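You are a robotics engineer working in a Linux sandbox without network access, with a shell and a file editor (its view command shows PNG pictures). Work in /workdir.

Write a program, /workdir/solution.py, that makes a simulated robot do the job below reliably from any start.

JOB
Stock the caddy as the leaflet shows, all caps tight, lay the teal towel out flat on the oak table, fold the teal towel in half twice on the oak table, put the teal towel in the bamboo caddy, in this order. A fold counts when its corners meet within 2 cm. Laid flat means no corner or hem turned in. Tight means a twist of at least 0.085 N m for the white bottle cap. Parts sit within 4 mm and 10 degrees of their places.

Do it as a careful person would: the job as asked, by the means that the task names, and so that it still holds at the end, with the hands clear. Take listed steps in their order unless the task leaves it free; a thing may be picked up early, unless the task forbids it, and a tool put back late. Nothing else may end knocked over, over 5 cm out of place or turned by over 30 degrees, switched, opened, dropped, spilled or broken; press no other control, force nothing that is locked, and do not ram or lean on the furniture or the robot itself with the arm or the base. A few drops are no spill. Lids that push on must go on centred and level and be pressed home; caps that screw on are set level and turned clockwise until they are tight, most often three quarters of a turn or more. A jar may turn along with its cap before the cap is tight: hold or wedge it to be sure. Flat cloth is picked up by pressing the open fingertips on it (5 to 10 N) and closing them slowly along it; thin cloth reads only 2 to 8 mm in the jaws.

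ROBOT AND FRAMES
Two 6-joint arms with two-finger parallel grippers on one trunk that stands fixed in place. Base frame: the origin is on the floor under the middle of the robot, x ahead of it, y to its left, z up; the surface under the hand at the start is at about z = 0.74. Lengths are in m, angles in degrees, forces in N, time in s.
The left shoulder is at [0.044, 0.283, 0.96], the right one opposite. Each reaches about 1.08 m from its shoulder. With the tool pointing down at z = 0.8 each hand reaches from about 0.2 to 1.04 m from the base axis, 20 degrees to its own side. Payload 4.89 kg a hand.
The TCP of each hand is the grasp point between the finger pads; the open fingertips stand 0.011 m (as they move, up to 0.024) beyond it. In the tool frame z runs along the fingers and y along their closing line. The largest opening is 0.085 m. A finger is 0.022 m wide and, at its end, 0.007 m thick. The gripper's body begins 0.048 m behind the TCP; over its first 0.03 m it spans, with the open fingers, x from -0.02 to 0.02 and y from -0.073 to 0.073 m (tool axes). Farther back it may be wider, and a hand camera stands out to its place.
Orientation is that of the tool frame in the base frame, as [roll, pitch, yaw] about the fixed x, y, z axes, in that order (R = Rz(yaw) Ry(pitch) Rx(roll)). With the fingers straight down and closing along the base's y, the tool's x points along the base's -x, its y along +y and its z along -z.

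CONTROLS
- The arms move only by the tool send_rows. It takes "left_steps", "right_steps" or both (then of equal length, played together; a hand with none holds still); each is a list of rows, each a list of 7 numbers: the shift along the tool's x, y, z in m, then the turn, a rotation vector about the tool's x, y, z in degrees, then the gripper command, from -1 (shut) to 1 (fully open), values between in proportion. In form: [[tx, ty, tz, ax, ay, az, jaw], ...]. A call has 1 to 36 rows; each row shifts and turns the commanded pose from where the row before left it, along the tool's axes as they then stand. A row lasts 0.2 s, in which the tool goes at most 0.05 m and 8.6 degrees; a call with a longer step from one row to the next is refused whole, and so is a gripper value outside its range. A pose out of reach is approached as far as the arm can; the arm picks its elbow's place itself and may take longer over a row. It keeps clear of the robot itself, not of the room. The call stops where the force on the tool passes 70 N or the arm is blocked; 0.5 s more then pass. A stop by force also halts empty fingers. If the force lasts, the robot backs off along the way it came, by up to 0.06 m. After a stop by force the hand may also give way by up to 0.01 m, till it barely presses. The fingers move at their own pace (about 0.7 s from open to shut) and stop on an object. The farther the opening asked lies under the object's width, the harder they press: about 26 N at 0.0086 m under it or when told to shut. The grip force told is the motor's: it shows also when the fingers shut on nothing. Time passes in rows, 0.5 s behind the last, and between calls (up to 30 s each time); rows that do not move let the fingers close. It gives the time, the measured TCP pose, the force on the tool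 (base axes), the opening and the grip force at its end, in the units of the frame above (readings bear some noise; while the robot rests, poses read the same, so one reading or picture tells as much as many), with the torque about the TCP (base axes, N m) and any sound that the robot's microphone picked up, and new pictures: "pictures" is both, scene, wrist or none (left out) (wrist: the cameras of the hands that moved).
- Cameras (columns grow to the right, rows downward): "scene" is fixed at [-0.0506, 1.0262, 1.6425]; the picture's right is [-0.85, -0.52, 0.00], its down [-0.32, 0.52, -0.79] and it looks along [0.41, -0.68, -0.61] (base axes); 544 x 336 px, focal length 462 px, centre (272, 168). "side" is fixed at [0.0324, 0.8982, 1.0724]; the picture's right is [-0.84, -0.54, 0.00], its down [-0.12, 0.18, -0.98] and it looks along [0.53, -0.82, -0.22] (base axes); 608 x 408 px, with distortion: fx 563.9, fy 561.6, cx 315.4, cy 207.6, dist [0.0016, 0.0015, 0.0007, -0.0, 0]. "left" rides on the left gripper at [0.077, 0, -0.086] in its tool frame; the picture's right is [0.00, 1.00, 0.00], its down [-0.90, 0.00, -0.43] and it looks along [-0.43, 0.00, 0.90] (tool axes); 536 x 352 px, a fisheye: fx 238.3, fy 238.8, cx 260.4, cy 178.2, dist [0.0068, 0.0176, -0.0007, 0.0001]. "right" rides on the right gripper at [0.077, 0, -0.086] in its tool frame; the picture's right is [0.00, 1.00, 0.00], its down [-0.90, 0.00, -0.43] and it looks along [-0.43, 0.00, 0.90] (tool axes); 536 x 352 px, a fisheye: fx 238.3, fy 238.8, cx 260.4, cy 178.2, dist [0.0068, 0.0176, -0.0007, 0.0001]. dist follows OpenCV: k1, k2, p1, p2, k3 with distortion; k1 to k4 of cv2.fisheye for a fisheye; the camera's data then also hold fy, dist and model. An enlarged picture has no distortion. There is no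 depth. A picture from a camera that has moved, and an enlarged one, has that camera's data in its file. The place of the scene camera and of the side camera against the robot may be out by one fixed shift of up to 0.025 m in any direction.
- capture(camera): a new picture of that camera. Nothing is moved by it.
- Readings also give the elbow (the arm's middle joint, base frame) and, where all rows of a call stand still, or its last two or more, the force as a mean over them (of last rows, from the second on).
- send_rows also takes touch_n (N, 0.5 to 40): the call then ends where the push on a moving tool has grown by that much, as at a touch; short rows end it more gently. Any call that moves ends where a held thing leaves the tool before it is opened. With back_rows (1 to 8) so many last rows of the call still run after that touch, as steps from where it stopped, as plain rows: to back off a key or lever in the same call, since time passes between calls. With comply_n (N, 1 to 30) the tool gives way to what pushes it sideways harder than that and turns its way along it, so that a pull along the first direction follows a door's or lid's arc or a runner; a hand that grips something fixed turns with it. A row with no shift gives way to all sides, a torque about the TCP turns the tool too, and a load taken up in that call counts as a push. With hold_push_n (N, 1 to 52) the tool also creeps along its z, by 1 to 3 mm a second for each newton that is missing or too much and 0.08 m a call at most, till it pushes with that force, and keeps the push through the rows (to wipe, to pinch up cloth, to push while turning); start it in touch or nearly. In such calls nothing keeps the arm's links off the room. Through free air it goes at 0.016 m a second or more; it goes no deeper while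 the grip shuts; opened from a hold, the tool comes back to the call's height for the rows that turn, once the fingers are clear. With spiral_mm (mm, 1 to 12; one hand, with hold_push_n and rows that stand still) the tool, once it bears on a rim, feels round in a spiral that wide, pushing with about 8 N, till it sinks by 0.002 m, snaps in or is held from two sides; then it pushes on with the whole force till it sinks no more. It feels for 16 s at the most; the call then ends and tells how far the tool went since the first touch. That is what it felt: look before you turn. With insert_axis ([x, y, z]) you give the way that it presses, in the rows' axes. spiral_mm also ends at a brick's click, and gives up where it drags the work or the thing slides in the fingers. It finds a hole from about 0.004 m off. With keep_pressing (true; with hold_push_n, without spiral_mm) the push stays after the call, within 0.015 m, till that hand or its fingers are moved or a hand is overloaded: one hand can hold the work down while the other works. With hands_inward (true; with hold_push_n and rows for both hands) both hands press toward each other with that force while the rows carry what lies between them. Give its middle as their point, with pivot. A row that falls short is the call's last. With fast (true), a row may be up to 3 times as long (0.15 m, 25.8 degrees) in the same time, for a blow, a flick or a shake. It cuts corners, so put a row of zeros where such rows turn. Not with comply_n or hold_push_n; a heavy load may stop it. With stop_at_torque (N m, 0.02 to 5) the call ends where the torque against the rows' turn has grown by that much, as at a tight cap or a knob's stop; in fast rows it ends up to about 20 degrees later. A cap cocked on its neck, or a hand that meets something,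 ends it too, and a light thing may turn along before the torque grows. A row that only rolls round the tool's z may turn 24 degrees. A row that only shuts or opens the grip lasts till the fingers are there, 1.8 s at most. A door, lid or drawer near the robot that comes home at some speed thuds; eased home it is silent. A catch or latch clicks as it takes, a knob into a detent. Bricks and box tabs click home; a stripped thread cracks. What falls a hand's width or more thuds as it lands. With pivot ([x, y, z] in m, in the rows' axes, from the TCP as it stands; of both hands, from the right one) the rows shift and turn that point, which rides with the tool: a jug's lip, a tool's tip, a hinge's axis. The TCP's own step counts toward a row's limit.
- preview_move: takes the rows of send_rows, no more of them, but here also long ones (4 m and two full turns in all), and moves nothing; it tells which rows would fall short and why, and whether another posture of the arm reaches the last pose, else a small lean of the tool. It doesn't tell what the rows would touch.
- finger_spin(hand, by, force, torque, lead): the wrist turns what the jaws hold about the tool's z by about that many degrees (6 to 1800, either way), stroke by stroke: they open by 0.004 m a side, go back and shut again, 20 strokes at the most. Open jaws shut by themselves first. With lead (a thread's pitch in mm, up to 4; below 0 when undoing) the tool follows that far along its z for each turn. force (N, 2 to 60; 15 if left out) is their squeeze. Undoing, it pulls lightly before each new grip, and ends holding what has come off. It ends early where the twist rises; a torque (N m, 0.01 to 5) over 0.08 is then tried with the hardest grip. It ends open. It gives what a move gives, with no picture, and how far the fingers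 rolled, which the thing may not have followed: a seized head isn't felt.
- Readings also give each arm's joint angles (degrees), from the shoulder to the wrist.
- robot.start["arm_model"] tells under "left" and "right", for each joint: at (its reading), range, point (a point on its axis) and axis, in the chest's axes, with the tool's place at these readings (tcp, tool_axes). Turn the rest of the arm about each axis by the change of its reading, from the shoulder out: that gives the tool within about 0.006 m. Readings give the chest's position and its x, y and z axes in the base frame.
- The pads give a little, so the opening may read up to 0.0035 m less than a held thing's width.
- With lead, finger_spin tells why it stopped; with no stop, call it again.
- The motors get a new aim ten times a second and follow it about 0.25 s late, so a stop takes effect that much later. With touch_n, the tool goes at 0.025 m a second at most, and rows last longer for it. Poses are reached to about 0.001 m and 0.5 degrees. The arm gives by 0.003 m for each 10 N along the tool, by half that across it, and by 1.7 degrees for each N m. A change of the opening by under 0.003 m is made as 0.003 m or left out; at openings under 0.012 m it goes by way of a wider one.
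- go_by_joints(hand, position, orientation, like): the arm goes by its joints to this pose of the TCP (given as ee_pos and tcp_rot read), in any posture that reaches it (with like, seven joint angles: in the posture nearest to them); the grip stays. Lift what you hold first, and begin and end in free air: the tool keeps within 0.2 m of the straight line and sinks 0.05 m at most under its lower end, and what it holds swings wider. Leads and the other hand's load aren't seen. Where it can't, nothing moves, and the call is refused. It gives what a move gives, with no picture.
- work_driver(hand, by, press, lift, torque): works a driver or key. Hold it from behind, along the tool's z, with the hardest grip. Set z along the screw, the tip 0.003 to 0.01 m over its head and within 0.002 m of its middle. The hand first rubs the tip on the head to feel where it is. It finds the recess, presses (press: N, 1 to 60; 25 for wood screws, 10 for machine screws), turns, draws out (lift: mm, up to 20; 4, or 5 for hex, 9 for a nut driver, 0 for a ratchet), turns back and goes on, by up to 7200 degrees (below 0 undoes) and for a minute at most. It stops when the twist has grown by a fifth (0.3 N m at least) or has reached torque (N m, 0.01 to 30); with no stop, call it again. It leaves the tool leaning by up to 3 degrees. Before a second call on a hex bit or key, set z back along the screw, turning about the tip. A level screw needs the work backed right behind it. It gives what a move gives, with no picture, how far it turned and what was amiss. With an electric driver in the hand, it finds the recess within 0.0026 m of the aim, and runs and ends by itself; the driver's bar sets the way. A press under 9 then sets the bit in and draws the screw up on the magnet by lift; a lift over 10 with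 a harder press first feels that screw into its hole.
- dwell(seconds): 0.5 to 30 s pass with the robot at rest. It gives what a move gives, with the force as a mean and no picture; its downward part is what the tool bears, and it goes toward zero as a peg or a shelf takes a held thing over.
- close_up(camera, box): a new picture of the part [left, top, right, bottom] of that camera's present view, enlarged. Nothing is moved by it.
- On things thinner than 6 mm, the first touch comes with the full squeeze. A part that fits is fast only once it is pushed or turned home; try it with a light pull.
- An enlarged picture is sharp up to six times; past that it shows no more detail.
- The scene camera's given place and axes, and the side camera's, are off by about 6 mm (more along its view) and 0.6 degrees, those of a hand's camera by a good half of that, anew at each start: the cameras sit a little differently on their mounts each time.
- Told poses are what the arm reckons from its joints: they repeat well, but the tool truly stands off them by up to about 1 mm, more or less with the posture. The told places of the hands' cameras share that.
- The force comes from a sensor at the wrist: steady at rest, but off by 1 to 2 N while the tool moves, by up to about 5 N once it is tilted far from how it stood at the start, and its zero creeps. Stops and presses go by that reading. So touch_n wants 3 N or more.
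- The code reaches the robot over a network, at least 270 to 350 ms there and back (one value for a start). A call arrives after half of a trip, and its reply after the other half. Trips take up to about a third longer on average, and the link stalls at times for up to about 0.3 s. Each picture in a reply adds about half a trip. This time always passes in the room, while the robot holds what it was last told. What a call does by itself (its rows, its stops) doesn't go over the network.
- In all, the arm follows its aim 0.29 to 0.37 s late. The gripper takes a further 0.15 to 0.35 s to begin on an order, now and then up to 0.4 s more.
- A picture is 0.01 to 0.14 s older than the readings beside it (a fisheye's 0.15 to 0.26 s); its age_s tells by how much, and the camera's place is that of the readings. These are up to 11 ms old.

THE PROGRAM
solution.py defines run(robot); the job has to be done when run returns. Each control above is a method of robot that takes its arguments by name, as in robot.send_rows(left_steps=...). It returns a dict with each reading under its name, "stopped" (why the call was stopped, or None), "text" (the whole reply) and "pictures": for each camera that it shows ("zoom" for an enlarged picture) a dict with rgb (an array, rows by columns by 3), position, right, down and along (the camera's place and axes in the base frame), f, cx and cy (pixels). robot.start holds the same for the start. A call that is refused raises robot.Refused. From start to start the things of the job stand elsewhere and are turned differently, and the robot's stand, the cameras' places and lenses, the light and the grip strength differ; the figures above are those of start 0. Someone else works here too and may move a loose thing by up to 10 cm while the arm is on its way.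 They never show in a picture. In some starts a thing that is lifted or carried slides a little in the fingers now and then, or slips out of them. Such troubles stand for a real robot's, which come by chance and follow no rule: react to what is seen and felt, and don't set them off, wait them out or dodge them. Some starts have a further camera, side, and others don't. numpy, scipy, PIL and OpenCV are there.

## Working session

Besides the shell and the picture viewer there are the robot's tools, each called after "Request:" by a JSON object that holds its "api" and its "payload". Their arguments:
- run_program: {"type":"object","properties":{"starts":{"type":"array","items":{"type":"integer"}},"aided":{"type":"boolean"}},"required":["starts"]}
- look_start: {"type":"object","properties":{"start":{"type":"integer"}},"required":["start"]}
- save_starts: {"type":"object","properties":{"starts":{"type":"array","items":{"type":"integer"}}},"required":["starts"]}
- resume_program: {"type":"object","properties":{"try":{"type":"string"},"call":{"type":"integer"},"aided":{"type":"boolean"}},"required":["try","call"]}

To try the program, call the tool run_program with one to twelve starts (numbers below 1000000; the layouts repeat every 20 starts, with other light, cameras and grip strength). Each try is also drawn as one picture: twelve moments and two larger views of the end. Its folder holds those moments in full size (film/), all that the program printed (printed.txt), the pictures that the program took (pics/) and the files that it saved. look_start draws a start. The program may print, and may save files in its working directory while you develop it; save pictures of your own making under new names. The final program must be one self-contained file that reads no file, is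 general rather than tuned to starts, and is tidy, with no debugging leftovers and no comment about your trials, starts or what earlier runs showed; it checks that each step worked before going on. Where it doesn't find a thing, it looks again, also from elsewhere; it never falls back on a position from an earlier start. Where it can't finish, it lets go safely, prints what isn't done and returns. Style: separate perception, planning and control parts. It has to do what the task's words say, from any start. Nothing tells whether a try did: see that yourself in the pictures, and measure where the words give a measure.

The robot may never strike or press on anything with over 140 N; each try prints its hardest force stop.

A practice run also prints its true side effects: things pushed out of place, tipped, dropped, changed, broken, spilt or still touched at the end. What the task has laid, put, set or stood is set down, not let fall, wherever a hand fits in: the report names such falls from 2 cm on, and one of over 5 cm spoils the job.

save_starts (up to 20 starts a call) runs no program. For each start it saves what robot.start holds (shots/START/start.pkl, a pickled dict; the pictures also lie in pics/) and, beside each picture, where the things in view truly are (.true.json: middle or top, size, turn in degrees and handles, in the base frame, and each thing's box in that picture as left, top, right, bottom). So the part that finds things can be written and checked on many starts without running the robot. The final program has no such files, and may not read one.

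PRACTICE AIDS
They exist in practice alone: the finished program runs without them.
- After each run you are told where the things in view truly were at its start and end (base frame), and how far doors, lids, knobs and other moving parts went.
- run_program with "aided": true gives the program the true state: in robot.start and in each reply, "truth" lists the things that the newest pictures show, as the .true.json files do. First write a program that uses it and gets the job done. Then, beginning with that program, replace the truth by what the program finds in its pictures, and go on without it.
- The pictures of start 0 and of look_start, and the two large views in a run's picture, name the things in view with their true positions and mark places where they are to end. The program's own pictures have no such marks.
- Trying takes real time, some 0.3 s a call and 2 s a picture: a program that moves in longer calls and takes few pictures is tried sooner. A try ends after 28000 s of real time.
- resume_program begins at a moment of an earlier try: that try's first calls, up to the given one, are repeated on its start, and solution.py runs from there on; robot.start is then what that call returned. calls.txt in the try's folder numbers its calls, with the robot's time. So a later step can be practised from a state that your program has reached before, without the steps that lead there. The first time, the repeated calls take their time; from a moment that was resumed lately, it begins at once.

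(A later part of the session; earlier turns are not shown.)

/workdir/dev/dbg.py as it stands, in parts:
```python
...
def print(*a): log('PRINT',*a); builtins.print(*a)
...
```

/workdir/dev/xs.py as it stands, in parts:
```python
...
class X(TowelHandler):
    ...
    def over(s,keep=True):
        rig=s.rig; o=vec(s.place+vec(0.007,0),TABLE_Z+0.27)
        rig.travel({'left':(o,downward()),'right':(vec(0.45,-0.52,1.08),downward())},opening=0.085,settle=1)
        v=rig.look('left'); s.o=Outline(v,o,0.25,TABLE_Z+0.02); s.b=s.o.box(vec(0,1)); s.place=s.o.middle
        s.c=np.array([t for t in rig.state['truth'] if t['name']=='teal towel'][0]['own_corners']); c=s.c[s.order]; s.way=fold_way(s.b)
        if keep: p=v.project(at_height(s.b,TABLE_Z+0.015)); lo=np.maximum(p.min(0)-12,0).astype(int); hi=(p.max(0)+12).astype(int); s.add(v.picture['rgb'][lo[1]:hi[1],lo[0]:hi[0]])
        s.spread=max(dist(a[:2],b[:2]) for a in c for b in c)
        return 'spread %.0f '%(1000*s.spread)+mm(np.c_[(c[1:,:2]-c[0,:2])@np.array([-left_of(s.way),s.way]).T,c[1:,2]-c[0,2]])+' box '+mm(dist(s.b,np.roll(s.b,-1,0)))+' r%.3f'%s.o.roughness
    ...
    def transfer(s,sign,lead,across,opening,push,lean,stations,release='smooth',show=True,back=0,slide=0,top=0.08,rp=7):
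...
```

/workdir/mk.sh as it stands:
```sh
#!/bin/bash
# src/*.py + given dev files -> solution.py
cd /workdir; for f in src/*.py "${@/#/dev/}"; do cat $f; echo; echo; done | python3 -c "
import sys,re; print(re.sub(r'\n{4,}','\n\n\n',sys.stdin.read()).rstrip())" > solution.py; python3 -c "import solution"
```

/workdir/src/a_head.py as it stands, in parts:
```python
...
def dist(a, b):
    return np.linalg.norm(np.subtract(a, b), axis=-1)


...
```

View /workdir/v/x.png

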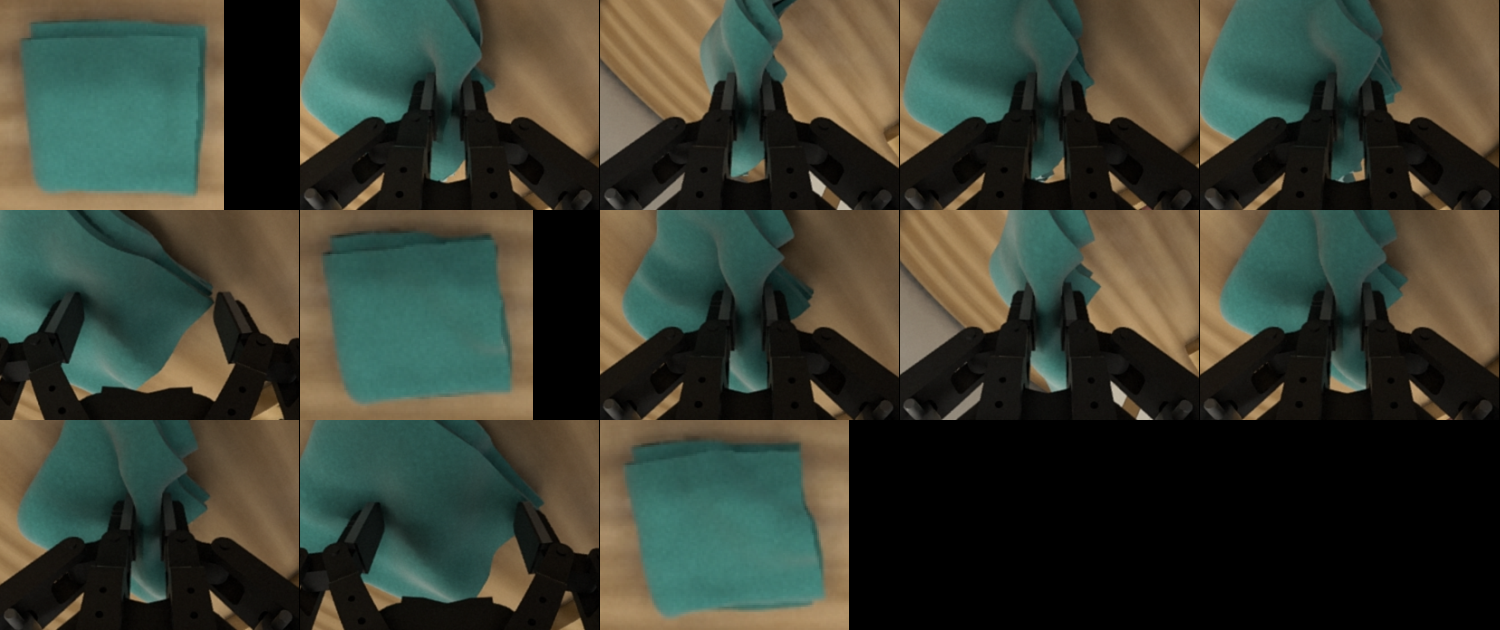

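```bash
cd /workdir && cat > dev/exp.py <<'E'
def run(robot):
    x=X(robot); print(x.over())
    for k,lead in enumerate((0.056,0.060,0.052,0.056)):
        x.transfer(-1,lead,0.042,0.07,16,0,[(-0.12,0.15,30),(-0.10,0.115,35),(-0.07,0.085,35),(-0.04,0.06,25),(-0.015,0.04,10),(0,0.022,0)],show=k<2)
        if x.spread>0.03 or dist(x.b[1],x.b[2])<0.12: break
E
./mk.sh xs.py exp.py && echo OK
```

```text
OK
```

Request:
{"api": "resume_program", "payload": {"try": "038_start29", "call": 224, "aided": true}}

```text
start 29: the program ran to its end; ended at 554 s after 37 calls; force stops 0; side effects: none; picture: runs/046_start29/film.png
truly, at the start (base frame, m): micellar water bottle middle [0.326, 0.535, 0.791], turned 147.0 degrees; cotton pad jar middle [0.565, 0.067, 0.773], turned 163.0 degrees; face brush middle [0.491, 0.446, 0.787], turned 22.0 degrees; white bottle cap middle [0.411, 0.519, 0.749], turned 2.0 degrees; bamboo jar lid middle [0.531, 0.554, 0.747], turned 61.0 degrees; brush cover middle [0.615, 0.331, 0.753], turned -70.0 degrees; teal towel middle [0.531, -0.326, 0.76], its own corners [[0.543, -0.241, 0.743], [0.578, -0.367, 0.742], [0.569, -0.405, 0.782], [0.444, -0.23, 0.743]], 34% lying open; oak table top [0.588, 0.13, 0.74], turned -90.0 degrees; bamboo caddy top [0.388, 0.275, 0.75], turned -90.0 degrees; bamboo caddy middle [0.428, 0.275, 0.756], turned -90.0 degrees; leaflet middle [0.82, 0.349, 0.873], turned -90.0 degrees; dust cover middle [0.553, 0.645, 0.745], turned -90.0 degrees; purple colour pan middle [0.473, 0.645, 0.745], turned -90.0 degrees; orange colour pan middle [0.393, 0.645, 0.745], turned -90.0 degrees
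truly, at the end (base frame, m): micellar water bottle middle [0.535, 0.341, 0.801], turned 32.0 degrees; cotton pad jar middle [0.532, 0.275, 0.783], turned -107.0 degrees; face brush middle [0.534, 0.205, 0.797], turned 21.0 degrees; white bottle cap middle [0.535, 0.341, 0.849], turned 165.0 degrees; bamboo jar lid middle [0.532, 0.275, 0.815], turned -37.0 degrees; brush cover middle [0.534, 0.205, 0.839], turned -108.0 degrees; teal towel middle [0.496, -0.057, 0.756], its own corners [[0.433, -0.003, 0.753], [0.44, -0.008, 0.77], [0.427, 0.004, 0.768], [0.44, 0.007, 0.76]], 24% lying open; oak table top [0.588, 0.13, 0.74], turned -90.0 degrees; bamboo caddy top [0.388, 0.275, 0.75], turned -90.0 degrees; hair claw middle [0.468, -0.53, 0.792], turned -20.0 degrees; cream pot middle [0.358, -0.54, 0.785], turned -90.0 degrees; folded blue shorts middle [0.419, -0.595, 0.764], turned -89.0 degrees; folded purple shorts middle [0.411, -0.598, 0.748], turned -91.0 degrees; yellow dish middle [0.623, -0.52, 0.751], turned -90.0 degrees; bamboo caddy middle [0.428, 0.275, 0.756], turned -90.0 degrees
spread 13 [[-9,8,7],[-9,6,12],[1,-1,18]] box [143,149,146,143] r0.013
   pinched w0.0172 tip z 11 corners(across,along,z over table) [[-23,65,3],[-32,72,12],[-35,67,18],[-25,47,29]]
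   hang tip z 199 corners(across,along,z over table) [[-31,12,122],[-30,27,128],[-39,36,144],[-25,41,166]]
   low tip z 22 corners(across,along,z over table) [[-30,73,7],[-30,75,13],[-44,67,17],[-31,47,34]]
   down tip z 16 corners(across,along,z over table) [[-30,73,7],[-30,75,13],[-43,68,19],[-30,43,34]]
   open tip z 5 corners(across,along,z over table) [[-25,98,4],[-22,104,12],[-31,103,17],[-21,87,27]]
spread 18 [[3,6,7],[-6,6,11],[4,-9,22]] box [144,144,145,143] r0.013 w0.0172 off [-3,12] turn -0
   pinched w0.0164 tip z 12 corners(across,along,z over table) [[-30,53,3],[-29,58,14],[-37,55,19],[-22,43,24]]
   hang tip z 199 corners(across,along,z over table) [[-35,38,153],[-26,47,154],[-38,48,167],[-23,43,187]]
   low tip z 24 corners(across,along,z over table) [[-31,57,11],[-28,62,20],[-39,55,28],[-23,43,31]]
   down tip z 23 corners(across,along,z over table) [[-31,56,11],[-27,62,20],[-39,55,28],[-23,43,29]]
   open tip z 6 corners(across,along,z over table) [[-26,85,14],[-21,94,24],[-34,87,30],[-19,75,32]]
spread 18 [[6,11,7],[-7,6,15],[7,-4,17]] box [126,119,154,164] r0.017 w0.0164 off [-5,26] turn -4
```

```bash
cd /workdir; cp $(ls -d runs/*_start* | tail -1)/x.png v/x.png
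```

```text
(no output)
```

View /workdir/v/x.png

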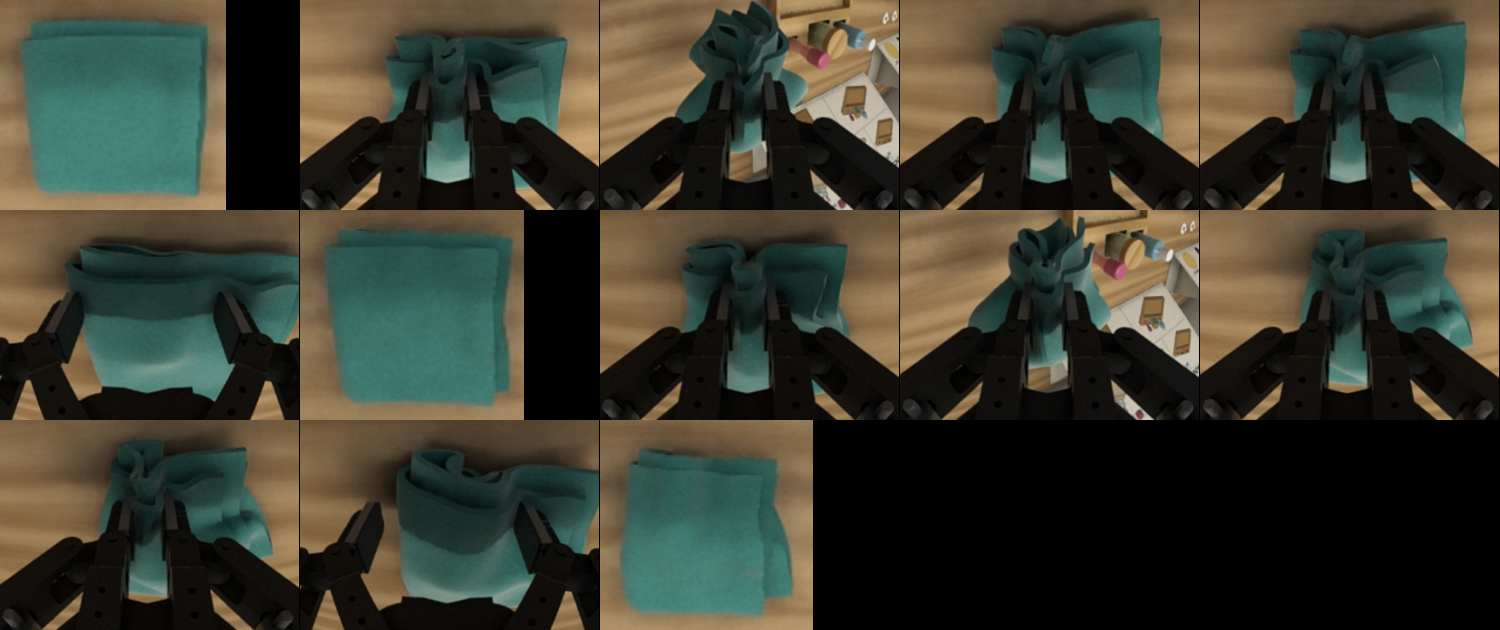

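```bash
cd /workdir && cat > dev/exp.py <<'E'
def run(robot):
    x=X(robot); print(x.over())
    for k,lead in enumerate((0.04,0.044,0.036,0.04)):
        x.transfer(-1,lead,0.028,0.07,16,0,[(-0.14,0.17,30),(-0.12,0.13,35),(-0.085,0.095,35),(-0.045,0.065,25),(-0.015,0.04,10),(0,0.022,0)],show=k<2)
        if x.spread>0.03 or dist(x.b[1],x.b[2])<0.12: break
E
./mk.sh xs.py exp.py && echo OK
```

```text
OK
```

Request:
{"api": "resume_program", "payload": {"try": "038_start29", "call": 224, "aided": true}}

```text
start 29: the program ran to its end; ended at 516 s after 20 calls; force stops 0; side effects: none; picture: runs/047_start29/film.png
truly, at the start (base frame, m): micellar water bottle middle [0.326, 0.535, 0.791], turned 147.0 degrees; cotton pad jar middle [0.565, 0.067, 0.773], turned 163.0 degrees; face brush middle [0.491, 0.446, 0.787], turned 22.0 degrees; white bottle cap middle [0.411, 0.519, 0.749], turned 2.0 degrees; bamboo jar lid middle [0.531, 0.554, 0.747], turned 61.0 degrees; brush cover middle [0.615, 0.331, 0.753], turned -70.0 degrees; teal towel middle [0.531, -0.326, 0.76], its own corners [[0.543, -0.241, 0.743], [0.578, -0.367, 0.742], [0.569, -0.405, 0.782], [0.444, -0.23, 0.743]], 34% lying open; oak table top [0.588, 0.13, 0.74], turned -90.0 degrees; bamboo caddy top [0.388, 0.275, 0.75], turned -90.0 degrees; bamboo caddy middle [0.428, 0.275, 0.756], turned -90.0 degrees; leaflet middle [0.82, 0.349, 0.873], turned -90.0 degrees; dust cover middle [0.553, 0.645, 0.745], turned -90.0 degrees; purple colour pan middle [0.473, 0.645, 0.745], turned -90.0 degrees; orange colour pan middle [0.393, 0.645, 0.745], turned -90.0 degrees
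truly, at the end (base frame, m): micellar water bottle middle [0.535, 0.341, 0.801], turned 32.0 degrees; cotton pad jar middle [0.532, 0.275, 0.783], turned -107.0 degrees; face brush middle [0.534, 0.205, 0.797], turned 21.0 degrees; white bottle cap middle [0.535, 0.341, 0.849], turned 165.0 degrees; bamboo jar lid middle [0.532, 0.275, 0.815], turned -37.0 degrees; brush cover middle [0.534, 0.205, 0.839], turned -108.0 degrees; teal towel middle [0.5, -0.064, 0.754], its own corners [[0.44, -0.015, 0.743], [0.438, -0.004, 0.765], [0.429, 0.012, 0.759], [0.439, 0.017, 0.752]], 26% lying open; oak table top [0.588, 0.13, 0.74], turned -90.0 degrees; bamboo caddy top [0.388, 0.275, 0.75], turned -90.0 degrees; hair claw middle [0.468, -0.53, 0.792], turned -20.0 degrees; cream pot middle [0.358, -0.54, 0.785], turned -90.0 degrees; folded blue shorts middle [0.419, -0.595, 0.764], turned -89.0 degrees; folded purple shorts middle [0.411, -0.598, 0.748], turned -91.0 degrees; yellow dish middle [0.623, -0.52, 0.751], turned -90.0 degrees; bamboo caddy middle [0.428, 0.275, 0.756], turned -90.0 degrees
spread 13 [[-9,8,7],[-9,6,12],[1,-1,18]] box [143,149,146,143] r0.013
   pinched w0.0156 tip z 10 corners(across,along,z over table) [[-36,81,3],[-45,88,10],[-46,86,15],[-36,59,38]]
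   hang tip z 199 corners(across,along,z over table) [[-46,15,107],[-48,34,113],[-62,38,131],[-44,46,154]]
   low tip z 22 corners(across,along,z over table) [[-41,59,3],[-49,89,15],[-60,79,21],[-48,67,26]]
   down tip z 15 corners(across,along,z over table) [[-42,60,3],[-49,89,15],[-59,79,21],[-47,65,28]]
   open tip z 3 corners(across,along,z over table) [[-34,97,3],[-35,129,12],[-45,123,19],[-36,107,25]]
spread 32 [[-2,32,9],[-12,26,16],[-2,11,22]] box [147,138,139,144] r0.014 w0.0156 off [-3,14] turn -2
```

```bash
cd /workdir; cp $(ls -d runs/*_start* | tail -1)/x.png v/x.png
```

```text
(no output)
```

View /workdir/v/x.png

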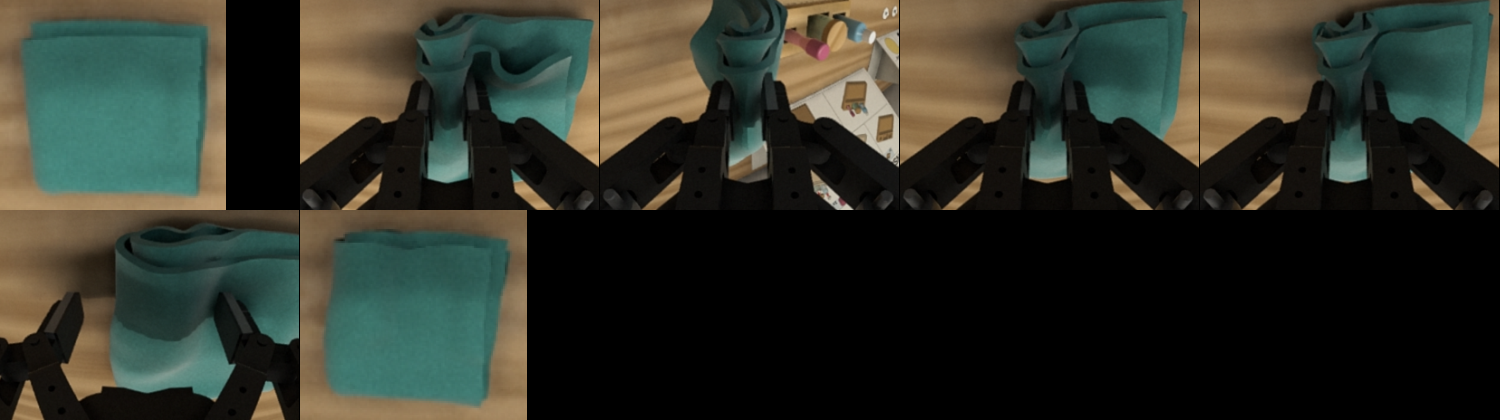

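```bash
cd /workdir && cat > dev/exp.py <<'E'
def run(robot):
    x=X(robot); print(x.over())
    for k,lead in enumerate((0.054,0.058,0.05,0.054)):
        x.transfer(-1,lead,0.015,0.07,16,0,[(-0.115,0.14,0),(-0.115,0.095,0),(-0.05,0.072,-5),(-0.02,0.055,-10),(-0.005,0.04,-10),(0,0.022,0)],show=k<2)
        if x.spread>0.03 or dist(x.b[1],x.b[2])<0.12: break
E
./mk.sh xs.py exp.py && echo OK
```

```text
OK
```

Request:
{"api": "resume_program", "payload": {"try": "038_start29", "call": 224, "aided": true}}

```text
start 29: the program ran to its end; ended at 619 s after 61 calls; force stops 0; side effects: none; picture: runs/048_start29/film.png
truly, at the start (base frame, m): micellar water bottle middle [0.326, 0.535, 0.791], turned 147.0 degrees; cotton pad jar middle [0.565, 0.067, 0.773], turned 163.0 degrees; face brush middle [0.491, 0.446, 0.787], turned 22.0 degrees; white bottle cap middle [0.411, 0.519, 0.749], turned 2.0 degrees; bamboo jar lid middle [0.531, 0.554, 0.747], turned 61.0 degrees; brush cover middle [0.615, 0.331, 0.753], turned -70.0 degrees; teal towel middle [0.531, -0.326, 0.76], its own corners [[0.543, -0.241, 0.743], [0.578, -0.367, 0.742], [0.569, -0.405, 0.782], [0.444, -0.23, 0.743]], 34% lying open; oak table top [0.588, 0.13, 0.74], turned -90.0 degrees; bamboo caddy top [0.388, 0.275, 0.75], turned -90.0 degrees; bamboo caddy middle [0.428, 0.275, 0.756], turned -90.0 degrees; leaflet middle [0.82, 0.349, 0.873], turned -90.0 degrees; dust cover middle [0.553, 0.645, 0.745], turned -90.0 degrees; purple colour pan middle [0.473, 0.645, 0.745], turned -90.0 degrees; orange colour pan middle [0.393, 0.645, 0.745], turned -90.0 degrees
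truly, at the end (base frame, m): micellar water bottle middle [0.535, 0.341, 0.801], turned 32.0 degrees; cotton pad jar middle [0.532, 0.275, 0.783], turned -107.0 degrees; face brush middle [0.534, 0.205, 0.797], turned 21.0 degrees; white bottle cap middle [0.535, 0.341, 0.849], turned 165.0 degrees; bamboo jar lid middle [0.532, 0.275, 0.815], turned -37.0 degrees; brush cover middle [0.534, 0.205, 0.839], turned -108.0 degrees; teal towel middle [0.5, -0.073, 0.754], its own corners [[0.438, -0.001, 0.743], [0.446, -0.007, 0.761], [0.437, 0.01, 0.755], [0.435, 0.005, 0.75]], 25% lying open; oak table top [0.588, 0.13, 0.74], turned -90.0 degrees; bamboo caddy top [0.388, 0.275, 0.75], turned -90.0 degrees; hair claw middle [0.468, -0.53, 0.792], turned -20.0 degrees; cream pot middle [0.358, -0.54, 0.785], turned -90.0 degrees; folded blue shorts middle [0.419, -0.595, 0.764], turned -89.0 degrees; folded purple shorts middle [0.411, -0.598, 0.748], turned -91.0 degrees; yellow dish middle [0.623, -0.52, 0.751], turned -90.0 degrees; bamboo caddy middle [0.428, 0.275, 0.756], turned -90.0 degrees
spread 13 [[-9,8,7],[-9,6,12],[1,-1,18]] box [143,149,146,143] r0.013
   pinched w0.0172 tip z 11 corners(across,along,z over table) [[-48,70,3],[-56,78,11],[-57,76,17],[-37,66,24]]
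   hang tip z 196 corners(across,along,z over table) [[-51,-1,117],[-58,16,119],[-65,29,135],[-52,34,151]]
   low tip z 22 corners(across,along,z over table) [[-54,63,3],[-61,70,9],[-66,68,15],[-52,59,22]]
   down tip z 14 corners(across,along,z over table) [[-52,67,3],[-60,74,10],[-65,72,16],[-47,62,22]]
   open tip z 6 corners(across,along,z over table) [[-47,95,3],[-54,104,10],[-55,104,15],[-43,92,21]]
spread 17 [[-6,8,6],[-8,9,12],[4,-4,18]] box [146,151,141,141] r0.013 w0.0172 off [0,3] turn -2
   pinched w0.0179 tip z 12 corners(across,along,z over table) [[-48,62,3],[-54,69,12],[-55,69,18],[-40,56,23]]
   hang tip z 196 corners(across,along,z over table) [[-51,3,123],[-61,18,133],[-63,41,149],[-50,35,162]]
   low tip z 22 corners(across,along,z over table) [[-55,51,3],[-63,57,9],[-66,58,15],[-50,49,22]]
   down tip z 17 corners(across,along,z over table) [[-54,54,3],[-63,60,10],[-64,61,16],[-48,50,22]]
   open tip z 5 corners(across,along,z over table) [[-54,81,3],[-61,88,10],[-59,91,16],[-48,78,22]]
spread 18 [[-7,7,7],[-5,10,12],[6,-4,18]] box [146,151,142,139] r0.013 w0.0179 off [-1,-2] turn 1
spread 18 [[-5,5,6],[-3,10,12],[7,-5,18]] box [147,147,142,140] r0.014 w0.0164 off [0,4] turn -5
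spread 19 [[-4,6,7],[-2,11,12],[9,-5,18]] box [146,136,144,139] r0.015 w0.0175 off [-2,5] turn 1
```

```bash
cd /workdir; cp $(ls -d runs/*_start* | tail -1)/x.png v/x.png
```

```text
(no output)
```

```bash
cd /workdir && ls && wc -l src/* dev/* && cat mk.sh && cat src/g_towel.py src/j_towel.py
```

```text
an1.py
an2.py
build.sh
dev
dl.py
e1.py
e10.py
e11.py
e2.py
e3.py
e4.py
e5.py
e6.py
e7.py
e8.py
e9.py
ev.py
fl.py
lg.sh
lib.py
log.txt
mk.sh
mont.py
mounts.pkl
o01.png
o02.png
o03.png
o04.png
o05.png
o06.png
om.py
om2.py
om3.py
pics
runs
rv.sh
shots
solution.py
src
st.sh
start0
t1.py
tr.py
tr2.py
v
vw.py
xv.sh
zs.py
   200 src/a_head.py
   210 src/b_see.py
   148 src/c_parts.py
    43 src/d_table.py
   133 src/e_towel.py
   110 src/f_plan.py
   214 src/g_towel.py
   136 src/h_ctrl.py
   410 src/i_stock.py
   285 src/j_towel.py
    30 src/k_run.py
    96 dev/base.py
   143 dev/dbg.py
     5 dev/exp.py
    34 dev/exp015.py
    14 dev/exp022.py
     4 dev/run_flat.py
    16 dev/run_fold.py
     5 dev/run_stock.py
   178 dev/tw.py
    52 dev/xb.py
    49 dev/xs.py
  2515 total
#!/bin/bash
# src/*.py + given dev files -> solution.py
cd /workdir; for f in src/*.py "${@/#/dev/}"; do cat $f; echo; echo; done | python3 -c "
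import sys,re; print(re.sub(r'\n{4,}','\n\n\n',sys.stdin.read()).rstrip())" > solution.py; python3 -c "import solution"
# ======================================================================================
# Planning: the towel
# ======================================================================================

SIDES = {"left": 1, "right": -1}
HEM_INSET, SIDE_INSET = 0.020, 0.022   # of a pinch from a corner's two hems
HEM_SPAN = TOWEL_SIDE - 2 * SIDE_INSET

# Ways of the fingertips that hold a hem: (distance along the way, height over the table). The sheet is
# tilted before it is lowered, so that its free hem trails behind instead of tucking under.
TRAIL = [(-0.05, 0.285), (-0.02, 0.268), (0.03, 0.258), (0.08, 0.235)]   # from where the free hem comes to lie
LAY_OUT = TRAIL + [(0.14, 0.185), (0.21, 0.11), (0.26, 0.05), (0.285, 0.014)]

# The first fold: the towel is lifted by its middle line and laid down doubled, the crease leading.
LAY_DOUBLED = [(-0.10, 0.15), (-0.08, 0.135), (-0.04, 0.12), (0.0, 0.095), (0.035, 0.055), (0.055, 0.02)]
# The second fold's outer layer falls short of its inner one. Jaws turned a little skew the first fold to share that out.
CREASE_TWIST = 12
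END_INSET = 0.025            # of the second fold's pinch from the strip's end
LANDING = (0.055, 0.004)     # where that pinch is let go: short of the other end, and toward the open side
# The second fold's arc: (share of the way, height of the fingertips, lean of the tool).
ARC_UP = [(0.06, 0.025, 0), (0.18, 0.055, 5), (0.38, 0.10, 20)]
ARC_DOWN = [(0.58, 0.115, 35), (0.8, 0.08, 50), (1.0, 0.03, 50)]
# The folded towel's way into the tray: (distance from the tray's middle, height over its floor).
INTO_TRAY = [(-0.072, 0.13), (-0.072, 0.10), (-0.042, 0.085), (-0.007, 0.062), (0.018, 0.04)]


@dataclass
class Pinch:
    point: np.ndarray
    yaw: float
    opening: float = 0.04
    push: float = 6.0
    lean: float = 0.0   # along the closing line

    @property
    def axes(self):
        return leaned(heading(self.yaw + 90), self.lean) @ downward(self.yaw)


@dataclass
class Hem:
    """A stretch of the outline between two corners that looks like one of the towel's hems."""
    points: tuple    # where to pinch it: at its start and at its end, going anticlockwise
    normals: tuple   # outward, at those places
    doubt: float

    @property
    def outward(self):
        return left_of(unit(self.points[0] - self.points[1]))


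def fingertips_at(xy, height, axes):
    """The tool's pose whose shut fingertips stand at this place and height over the table."""
    return vec(xy, TABLE_Z + height) - tip_length(0) * axes[:, 2], axes


def leaned(direction, degrees):
    """The turn that tips the top of the tool toward this direction."""
    return turn(vec(left_of(direction), 0), degrees)


def reach_margin(hand, position, axes):
    """About how far the arm is from being stretched out in this pose."""
    wrist = position - 0.242 * axes[:, 2]
    outward = np.sqrt(max(dist(wrist[:2], SHOULDERS[hand]) ** 2 - 0.134 ** 2, 0)) - 0.1
    return 0.817 - np.hypot(outward, wrist[2] - 0.96)


def work_spot(scene):
    """The middle of the flat towel: clear of everything, and as near the robot and its middle as may be."""
    table, grid = scene.table, scene.table.grid
    side = round(TOWEL_SIDE / grid.cell) + 1
    things = ndimage.minimum_filter(np.minimum(table.thing_gap, scene.caddy.gap(grid.xy)), side)
    edge = ndimage.minimum_filter(table.edge_gap, side)
    x, y = np.moveaxis(grid.xy, -1, 0)
    merit = np.minimum(things, 0.09) + 2 * np.minimum(edge, 0.03) - 0.4 * np.abs(x - 0.50) - 0.2 * np.abs(y + 0.1)
    merit[(y > 0) | (x < 0.49)] = -np.inf
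    return grid.xy.reshape(-1, 2)[merit.argmax()]


def corner_pinch(outline, corner, way):
    """Where to pinch a corner across the hem that leaves it this way round, and that hem's outward normal."""
    along = fitted_line(outline.stretch(corner.index, 0.006 * way, 0.05 * way))[1]
    outward = -way * left_of(along)
    return corner.point + SIDE_INSET * along - HEM_INSET * outward, outward


def find_hems(outline):
    bend, hems = np.abs(outline.turning(0, 0.02)), []
    for start, end in itertools.permutations(outline.corners, 2):
        steps = (end.index - start.index) % len(bend)
        length = steps * outline.spacing
        if dist(start.point, end.point) > 0.14 and length < 0.45:
            kink = max(0, bend[(start.index + np.arange(12, steps - 11)) % len(bend)].max() - 20) / 60
            better, worse = sorted((start.doubt, end.doubt))
            doubt = (max(0, 0.275 - length) / 0.1 + max(0, length - 0.31) / 0.05 + kink
                     + min(better, 1.2) + 0.7 * min(worse, 1.2))
            hems.append(Hem(*zip(corner_pinch(outline, start, 1), corner_pinch(outline, end, -1)), doubt))
    return hems


def can_pinch(scene, hand, pinch):
    position, axes = fingertips_at(pinch.point, 0.0, pinch.axes)
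    return (reach_margin(hand, position + vec(0, 0, 0.1), axes) > 0.01
            and scene.table.grid.read(scene.table.edge_gap, pinch.point) > 0
            and scene.clearance(position + hand_points(pinch.opening) @ axes.T) > 0.008)


def hem_pinches(hem, way):
    """Both hands' pinches for laying the towel with this hem ahead (way 1) or nearest (way -1).

    The hands are turned so that their cameras face away from one another.
    """
    swing = wrap(bearing(vec(way, 0)) - bearing(hem.outward))
    pinches = {}
    for hand, side in SIDES.items():
        end = int(side * way > 0)
        yaw = -90 * side - swing + np.clip(wrap(bearing(hem.normals[end]) - bearing(hem.outward)), -45, 45)
        pinches[hand] = Pinch(hem.points[end], np.clip(yaw, -160, 155))
    return pinches, swing


def spreading_options(scene, outline, tried):
    """Hems that both hands can take, as (cost, pinches, way); places pinched in vain cost more."""
    options = []
    for hem, way in itertools.product(find_hems(outline), (-1, 1)):
        pinches, swing = hem_pinches(hem, way)
        if abs(swing) < 105 and all(can_pinch(scene, hand, pinch) for hand, pinch in pinches.items()):
            repeats = sum(dist(point, place) < 0.04 for point in hem.points for place in tried)
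            options.append((hem.doubt + 0.4 * abs(swing) / 90 + 0.3 * repeats, pinches, way))
    return sorted(options, key=lambda option: option[0])


def pulling_options(scene, outline, direction, tried):
    """Corners by which the right hand can pull the towel this way, the foremost first."""
    options = []
    for corner, way in itertools.product(outline.corners, (-1, 1)):
        point, outward = corner_pinch(outline, corner, way)
        pinch = Pinch(point, wrap(bearing(outward) - 90 - 45, 180) + 45)
        if can_pinch(scene, "right", pinch):
            repeats = sum(dist(point, place) < 0.02 for place in tried)
            lead = (corner.point - outline.middle) @ direction
            options.append((min(corner.doubt, 1.2) - 12 * lead + 0.3 * abs(outward @ direction) + 0.7 * repeats, pinch))
    return [pinch for _, pinch in sorted(options, key=lambda option: option[0])]


def hem_poses(middle, height, span, yaw=0.0):
    """Both hands' poses that hold a hem level about this middle; they lean outward where they must to reach."""
    for lean in range(0, 41, 5):
        poses = {hand: fingertips_at(middle + side * span / 2 * heading(yaw + 90), height,
                                     leaned(vec(-1, 0), lean) @ downward(yaw - 90 * side))
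                 for hand, side in SIDES.items()}
        if all(reach_margin(hand, *pose) > 0.03 for hand, pose in poses.items()):
            break
    return poses


def hem_path(origin, way, stations, span):
    poses = [hem_poses(origin + vec(way * along, 0), height, span) for along, height in stations]
    return {hand: [pose[hand] for pose in poses] for hand in SIDES}


def crease_pinches(corners):
    """Both hands' pinches at the middles of the flat towel's left and right hems."""
    left, right = (corners[half].mean(0) for half in np.argsort(-corners[:, 1]).reshape(2, 2))
    along = unit(left - right)
    return {hand: Pinch(middle - side * SIDE_INSET * along, bearing(along) - 90 - 90 * side + CREASE_TWIST, 0.042, 8)
            for (hand, side), middle in zip(SIDES.items(), (left, right))}


def arc_path(start, end, stations):
    way = unit(end - start)
    return [fingertips_at(start + share * (end - start), height, leaned(way, lean) @ downward(bearing(way) - 90))
            for share, height, lean in stations]


def fold_way(box):
    """The direction in which the second fold goes."""
    return unit(box[0] + box[1] - box[2] - box[3])


def end_pinch(box, push):
    """How to take the strip's right end. The outer finger dips onto the table, so that it sweeps both layers in."""
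    way = fold_way(box)
    return Pinch(box[2:].mean(0) + END_INSET * way, bearing(way) - 90, 0.054, push, lean=-6)


def landing(end, way):
    return end - LANDING[0] * way + LANDING[1] * left_of(way)


def bundle_pinch(box, push):
    """How to take the twice folded towel: toward its loose corners, closing along the second fold's way."""
    way = fold_way(box)
    return Pinch(box[1] - 0.056 * way - 0.053 * left_of(way), bearing(way) - 90, 0.07, push)


def tray_path(caddy):
    """Poses that lay the hanging bundle down in the tray, its open side away from the pockets."""
    rise = CADDY_FLOOR_Z - TABLE_Z
    return [fingertips_at(caddy.place(TRAY[0] + vec(-0.022, along)), rise + height, downward(caddy.yaw))
            for along, height in INTO_TRAY]


def rescue_pinch(scene, outline):
    """Where to take a towel that lies in or on the caddy: on level ground, in its middle, clear of the parts."""
    caddy = scene.caddy
    in_tray = np.abs((outline.inner - caddy.place(TRAY[0])) @ caddy.axes.T).max(1) < TRAY[1][0] - 0.04
    level = outline.inner[in_tray | (caddy.gap(outline.inner) > 0.04)]
    axes = downward(wrap(caddy.yaw, 180))
    for point in level[np.argsort(dist(level, outline.middle))]:
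        if scene.clearance(fingertips_at(point, 0.04, axes)[0] + hand_points(0.05) @ axes.T) > 0.006:
            return Pinch(point, yaw_of(axes), 0.05, 14)
    raise Setback("the towel cannot be pinched where it lies")
# ======================================================================================
# The job: the towel
# ======================================================================================

class TowelHandler:

    def __init__(self, rig, scene):
        self.rig, self.scene = rig, scene
        self.spot = work_spot(scene)
        self.place = scene.towel
        self.tried = []
        self.folded = False

    # ---- looking, pinching and letting go

    def look(self, height=0.38, thickness=0.005):
        """The towel's whole outline, seen from right above by the nearer hand's camera."""
        rig = self.rig
        for attempt in range(4):
            hand, other = ("left", "right") if self.place[1] > 0.08 else ("right", "left")
            over = vec(np.clip(self.place + vec(0.08 - 0.27 * height, 0), (0.36, -0.6), (0.75, 0.6)), TABLE_Z + height)
            aside = vec(0.45, SIDES[other] * max(SIDES[other] * over[1] + 0.42, 0.1), 1.08)
            rig.travel({hand: (over, downward()), other: (aside, downward(45 * SIDES[hand]))}, opening=0.085, settle=1)
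            try:
                outline = Outline(rig.look(hand), over, 0.36, TABLE_Z + thickness)
            except Setback:
                self.place = find_towel(rig)
                continue
            self.place = outline.middle
            if outline.whole and dist(self.place, over[:2]) < 0.09 or attempt == 3:
                return outline
            height = 0.38
        raise Setback("the towel was not found")

    def inspect(self, fold, toward=vec(0, 1)):
        """The folded towel's corners, if its outline shows that the fold has come out right."""
        outline = self.look(0.27, fold.thickness)
        box = outline.box(toward)
        if not fold.fits(outline, box):
            raise Setback(f"the {fold.name} is not neat")
        return box

    def approach(self, pinches):
        """The hands' ways to just over their pinches."""
        rig = self.rig
        rig.aims.update({hand: pinch.opening for hand, pinch in pinches.items()})
        return {hand: [rig.raised(hand, TRAVEL_Z),
                       (vec(pinch.point, TRAVEL_Z + 0.02), pinch.axes),
                       fingertips_at(pinch.point, 0.046, pinch.axes)] for hand, pinch in pinches.items()}

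    def pinch(self, pinches):
        """Presses the open fingertips on the cloth and closes them along it."""
        rig = self.rig
        rig.move(self.approach(pinches))
        for hand, pinch in pinches.items():
            rig.try_move({hand: [fingertips_at(pinch.point, -0.012, pinch.axes)]}, touch_n=4)
        push = max(pinch.push for pinch in pinches.values())
        rig.press(pinches, push)
        rig.grip(pinches, 0.0, hold_push_n=push)
        for hand in pinches:
            if self.holds(hand) and rig.squeeze(hand) < 15:
                rig.grip([hand], 0.02)
                rig.grip([hand], 0.0)
        self.check_grip(pinches)

    def pinch_layers(self, hand, pinch, layers):
        """Pinches the folded towel; unless all its layers came along, smooths it out again and says no."""
        self.pinch({hand: pinch})
        if self.rig.width(hand) > 0.0035 * layers:
            return True
        self.smooth_out(hand, pinch.opening)
        return False

    def smooth_out(self, hand, opening):
        """Lets go by drawing the fingertips apart on the cloth, which takes the pinched ridge out."""
        self.rig.grip([hand], opening, stages=8, hold_push_n=7)
        self.rig.move({hand: [self.rig.raised(hand, TRAVEL_Z + 0.03)]}, step=0.025)

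    def holds(self, hand):
        return self.rig.width(hand) > 0.0015

    def check_grip(self, hands):
        if not all(map(self.holds, hands)):
            raise Setback("the towel is not in the fingers")

    def let_go(self, hands, opening=0.03):
        rig = self.rig
        rig.grip(hands, opening)
        rig.move({hand: [(rig.position(hand) - 0.07 * rig.axes(hand)[:, 2], None)] for hand in hands})

    def trail_down(self, hands):
        """Lays what hangs from the hands over the work spot, and lets go."""
        rig = self.rig
        now = np.mean([rig.position(hand) for hand in hands], axis=0)
        middle = self.spot + vec(0, 0.1 * (hands == ["left"]))
        goals = (vec(middle + vec(0.07, 0), min(now[2], TABLE_Z + 0.33)), vec(middle - vec(0.12, 0), TABLE_Z + 0.045))
        rig.try_move({hand: [(rig.position(hand) + goal - now, None) for goal in goals] for hand in hands}, step=0.025)
        self.place = middle
        self.let_go(hands)

    def recover(self):
        """Frees the hands; what they still hold aloft is laid down first."""
        rig = self.rig
        holding = [hand for hand in SIDES if rig.aims[hand] == 0 and self.holds(hand)]
        empty = [hand for hand in SIDES if hand not in holding]
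        if empty:
            rig.grip(empty, 0.04)
            rig.move({hand: [rig.raised(hand, TRAVEL_Z)] for hand in empty})
        if holding and min(rig.position(hand)[2] for hand in holding) > TABLE_Z + 0.08:
            if empty:
                rig.travel({hand: PARKED[hand] for hand in empty})
            self.trail_down(holding)
        elif holding:
            self.let_go(holding)

    # ---- laying it out flat

    def take_corner(self, outline, direction):
        """Pinches the corner that lies foremost this way with the right hand."""
        self.rig.travel({"left": PARKED["left"]})
        for pinch in pulling_options(self.scene, outline, direction, self.tried):
            if self.rig.reaches(self.approach({"right": pinch})):
                self.tried.append(pinch.point)
                self.pinch({"right": pinch})
                return pinch
        raise Setback("no corner of the towel can be pinched")

    def pull(self, outline, direction):
        """Pulls the towel over the work spot by its foremost corner."""
        pinch = self.take_corner(outline, direction)
        goal = self.spot + 0.13 * direction
        self.rig.move({"right": [fingertips_at(pinch.point, 0.03, pinch.axes), fingertips_at(goal, 0.03, pinch.axes),
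                                 fingertips_at(goal + 0.01 * direction, 0.012, pinch.axes)]}, step=0.025)
        self.let_go(["right"])
        self.place, self.tried = self.spot, []

    def shake_out(self, outline):
        """Opens up a folded towel: lifts it by a loose corner till it hangs free, and trails it down."""
        pinch = self.take_corner(outline, heading(135))
        self.rig.move({"right": [fingertips_at(pinch.point, 0.06, pinch.axes),
                                 fingertips_at(self.spot + vec(0.07, 0), 0.40, pinch.axes)]}, step=0.03, settle=3)
        self.check_grip(["right"])
        self.trail_down(["right"])
        self.tried = []

    def hang(self, pinches):
        """Lifts the towel by two corners and draws the hem between them straight; gives the hands' span."""
        rig = self.rig
        self.pinch(pinches)
        left, right = (pinches[hand].point for hand in SIDES)
        span = min(dist(left, right), HEM_SPAN)
        high = hem_poses(self.spot, 0.33, span)
        turned = hem_poses((left + right + 2 * self.spot) / 4, 0.2, span, yaw=wrap(bearing(left - right) - 90) / 2)
        rig.move({hand: [(rig.position(hand) + vec(0, 0, 0.05), None), turned[hand], high[hand]] for hand in SIDES},
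                 step=0.03)
        self.check_grip(SIDES)
        if span < HEM_SPAN - 0.005:
            wide = hem_poses(self.spot, 0.33, HEM_SPAN)
            taut = not rig.try_move({hand: [wide[hand]] for hand in SIDES}, touch_n=3)
            span = dist(rig.position("left"), rig.position("right")) - 0.01 * taut
        return span

    def spread(self, pinches, way):
        """Lifts the towel by a hem and lays it down, with that hem leading."""
        self.tried += [pinch.point for pinch in pinches.values()]
        span = self.hang(pinches)
        free_hem = self.spot - vec(way * (TOWEL_SIDE / 2 + 0.008), 0)
        self.rig.move(hem_path(free_hem, way, [(TRAIL[0][0], 0.31)] + LAY_OUT, span), step=0.022)
        self.check_grip(SIDES)
        self.let_go(SIDES)
        self.place, self.tried = self.spot, [self.rig.position(hand)[:2] for hand in SIDES]

    def flattening_step(self, outline):
        shift = self.spot - outline.middle
        options = (option for option in spreading_options(self.scene, outline, self.tried)
                   if self.rig.reaches(self.approach(option[1])))
        cost, pinches, way = next(options, (np.inf, None, None))
        if cost < (1.0 if np.linalg.norm(shift) > 0.08 else 2.5):
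            self.spread(pinches, way)
        else:
            self.pull(outline, unit(shift))

    def fetch(self, outline):
        """Brings the towel from the caddy back onto the work spot."""
        rig = self.rig
        rig.travel({"right": PARKED["right"]})
        self.pinch({"left": rescue_pinch(self.scene, outline)})
        rig.move({"left": [rig.raised("left", TABLE_Z + 0.32)]}, step=0.025)
        self.trail_down(["left"])

    def flatten(self):
        """Lays the towel out flat; gives its corners."""
        stuck = 4 * self.folded   # steps since it last lay more than half open
        for _ in range(24):
            outline = self.look()
            corners = outline.flat_corners()
            if corners is not None:
                return corners
            stuck = stuck + 1 if outline.area < 0.58 * TOWEL_SIDE ** 2 else 0
            try:
                if np.mean(self.scene.caddy.gap(outline.points) == 0) > 0.1:
                    self.fetch(outline)
                elif stuck > 4:
                    self.shake_out(outline)
                    stuck = 0
                else:
                    self.flattening_step(outline)
            except Setback as setback:
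                print("setback:", setback)
                self.recover()
        raise Setback("the towel did not come to lie flat")

    # ---- folding

    def fold_first(self, corners):
        """Lifts the towel by its middle line, so that the halves fall together, and lays it down doubled."""
        rig = self.rig
        pinches = crease_pinches(corners)
        self.pinch(pinches)
        span = dist(*(pinch.point for pinch in pinches.values()))
        laying = hem_path(self.spot, 1, LAY_DOUBLED, span)
        rig.move({hand: [rig.raised(hand, TABLE_Z + 0.13), laying[hand][0]] for hand in SIDES}, step=0.02, settle=2)
        self.check_grip(SIDES)
        rig.move(laying, step=0.015)
        self.check_grip(SIDES)
        self.let_go(SIDES)
        self.place = self.spot

    def fold_second(self):
        """Takes both layers at the strip's right end and turns that half over onto the other."""
        rig = self.rig
        for push in (8, 10, 12):
            box = self.inspect(STRIP)
            pinch = end_pinch(box, push)
            if self.pinch_layers("right", pinch, 2):
                break
        else:
            raise Setback("the fingers did not take both layers")
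        # The pinch drags the strip along a little, so its other end is measured again from the top of the arc.
        way = fold_way(box)
        corners = box[:2] - 0.016 * way
        rig.move({"right": arc_path(pinch.point, landing(corners.mean(0), way), ARC_UP)}, step=0.02, settle=1)
        view = rig.look("right")
        end = np.mean([corner_near(view, corner, unit(corner - corners.mean(0)) + way, TABLE_Z + 0.01)
                       for corner in corners], axis=0)
        rig.move({"right": arc_path(pinch.point, landing(end, way), ARC_DOWN)}, step=0.015)
        self.check_grip(["right"])
        self.let_go(["right"], opening=0.025)
        self.place = end - TOWEL_SIDE / 4 * way

    # ---- putting it in the caddy

    def take_bundle(self):
        for push in (16, 19, 22):
            pinch = bundle_pinch(self.inspect(SQUARE), push)
            self.rig.travel({"right": (vec(0.45, min(pinch.point[1] - 0.35, -0.45), 1.08), downward())})
            if self.pinch_layers("left", pinch, 4):
                return
        raise Setback("the fingers did not take all four layers")

    def stow(self):
        """Carries the folded towel over, looking for the caddy on the way, and lays it in the tray."""
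        rig, scene = self.rig, self.scene
        self.take_bundle()
        high, start = TABLE_Z + 0.27, rig.position("left")[:2]
        beside = scene.caddy.middle + 0.22 * unit(start - scene.caddy.middle)
        rig.move({"left": [rig.raised("left", high), (vec(beside, high), None)]}, step=0.025, settle=1)
        refit_caddy(scene, rig.look("left"))
        path = tray_path(scene.caddy)
        rig.move({"left": [(at_height(path[0][0], high), path[0][1])]}, step=0.025)
        self.check_grip(["left"])
        rig.move({"left": path}, step=0.015)
        rig.try_move({"left": [(rig.position("left") + vec(-0.012 * scene.caddy.axes[1], -0.04), None)]}, touch_n=6)
        self.smooth_out("left", 0.08)
        self.place = scene.caddy.place(TRAY[0])
        box = self.inspect(STOWED, scene.caddy.axes[1])
        if np.abs((box - scene.caddy.place(TRAY[0])) @ scene.caddy.axes.T).max() > TRAY[1][0] + 0.008:
            raise Setback("the towel is not wholly in the tray")

    def fold_and_stow(self):
        corners = self.flatten()
        self.folded = True
        self.fold_first(corners)
        self.fold_second()
        self.stow()
```

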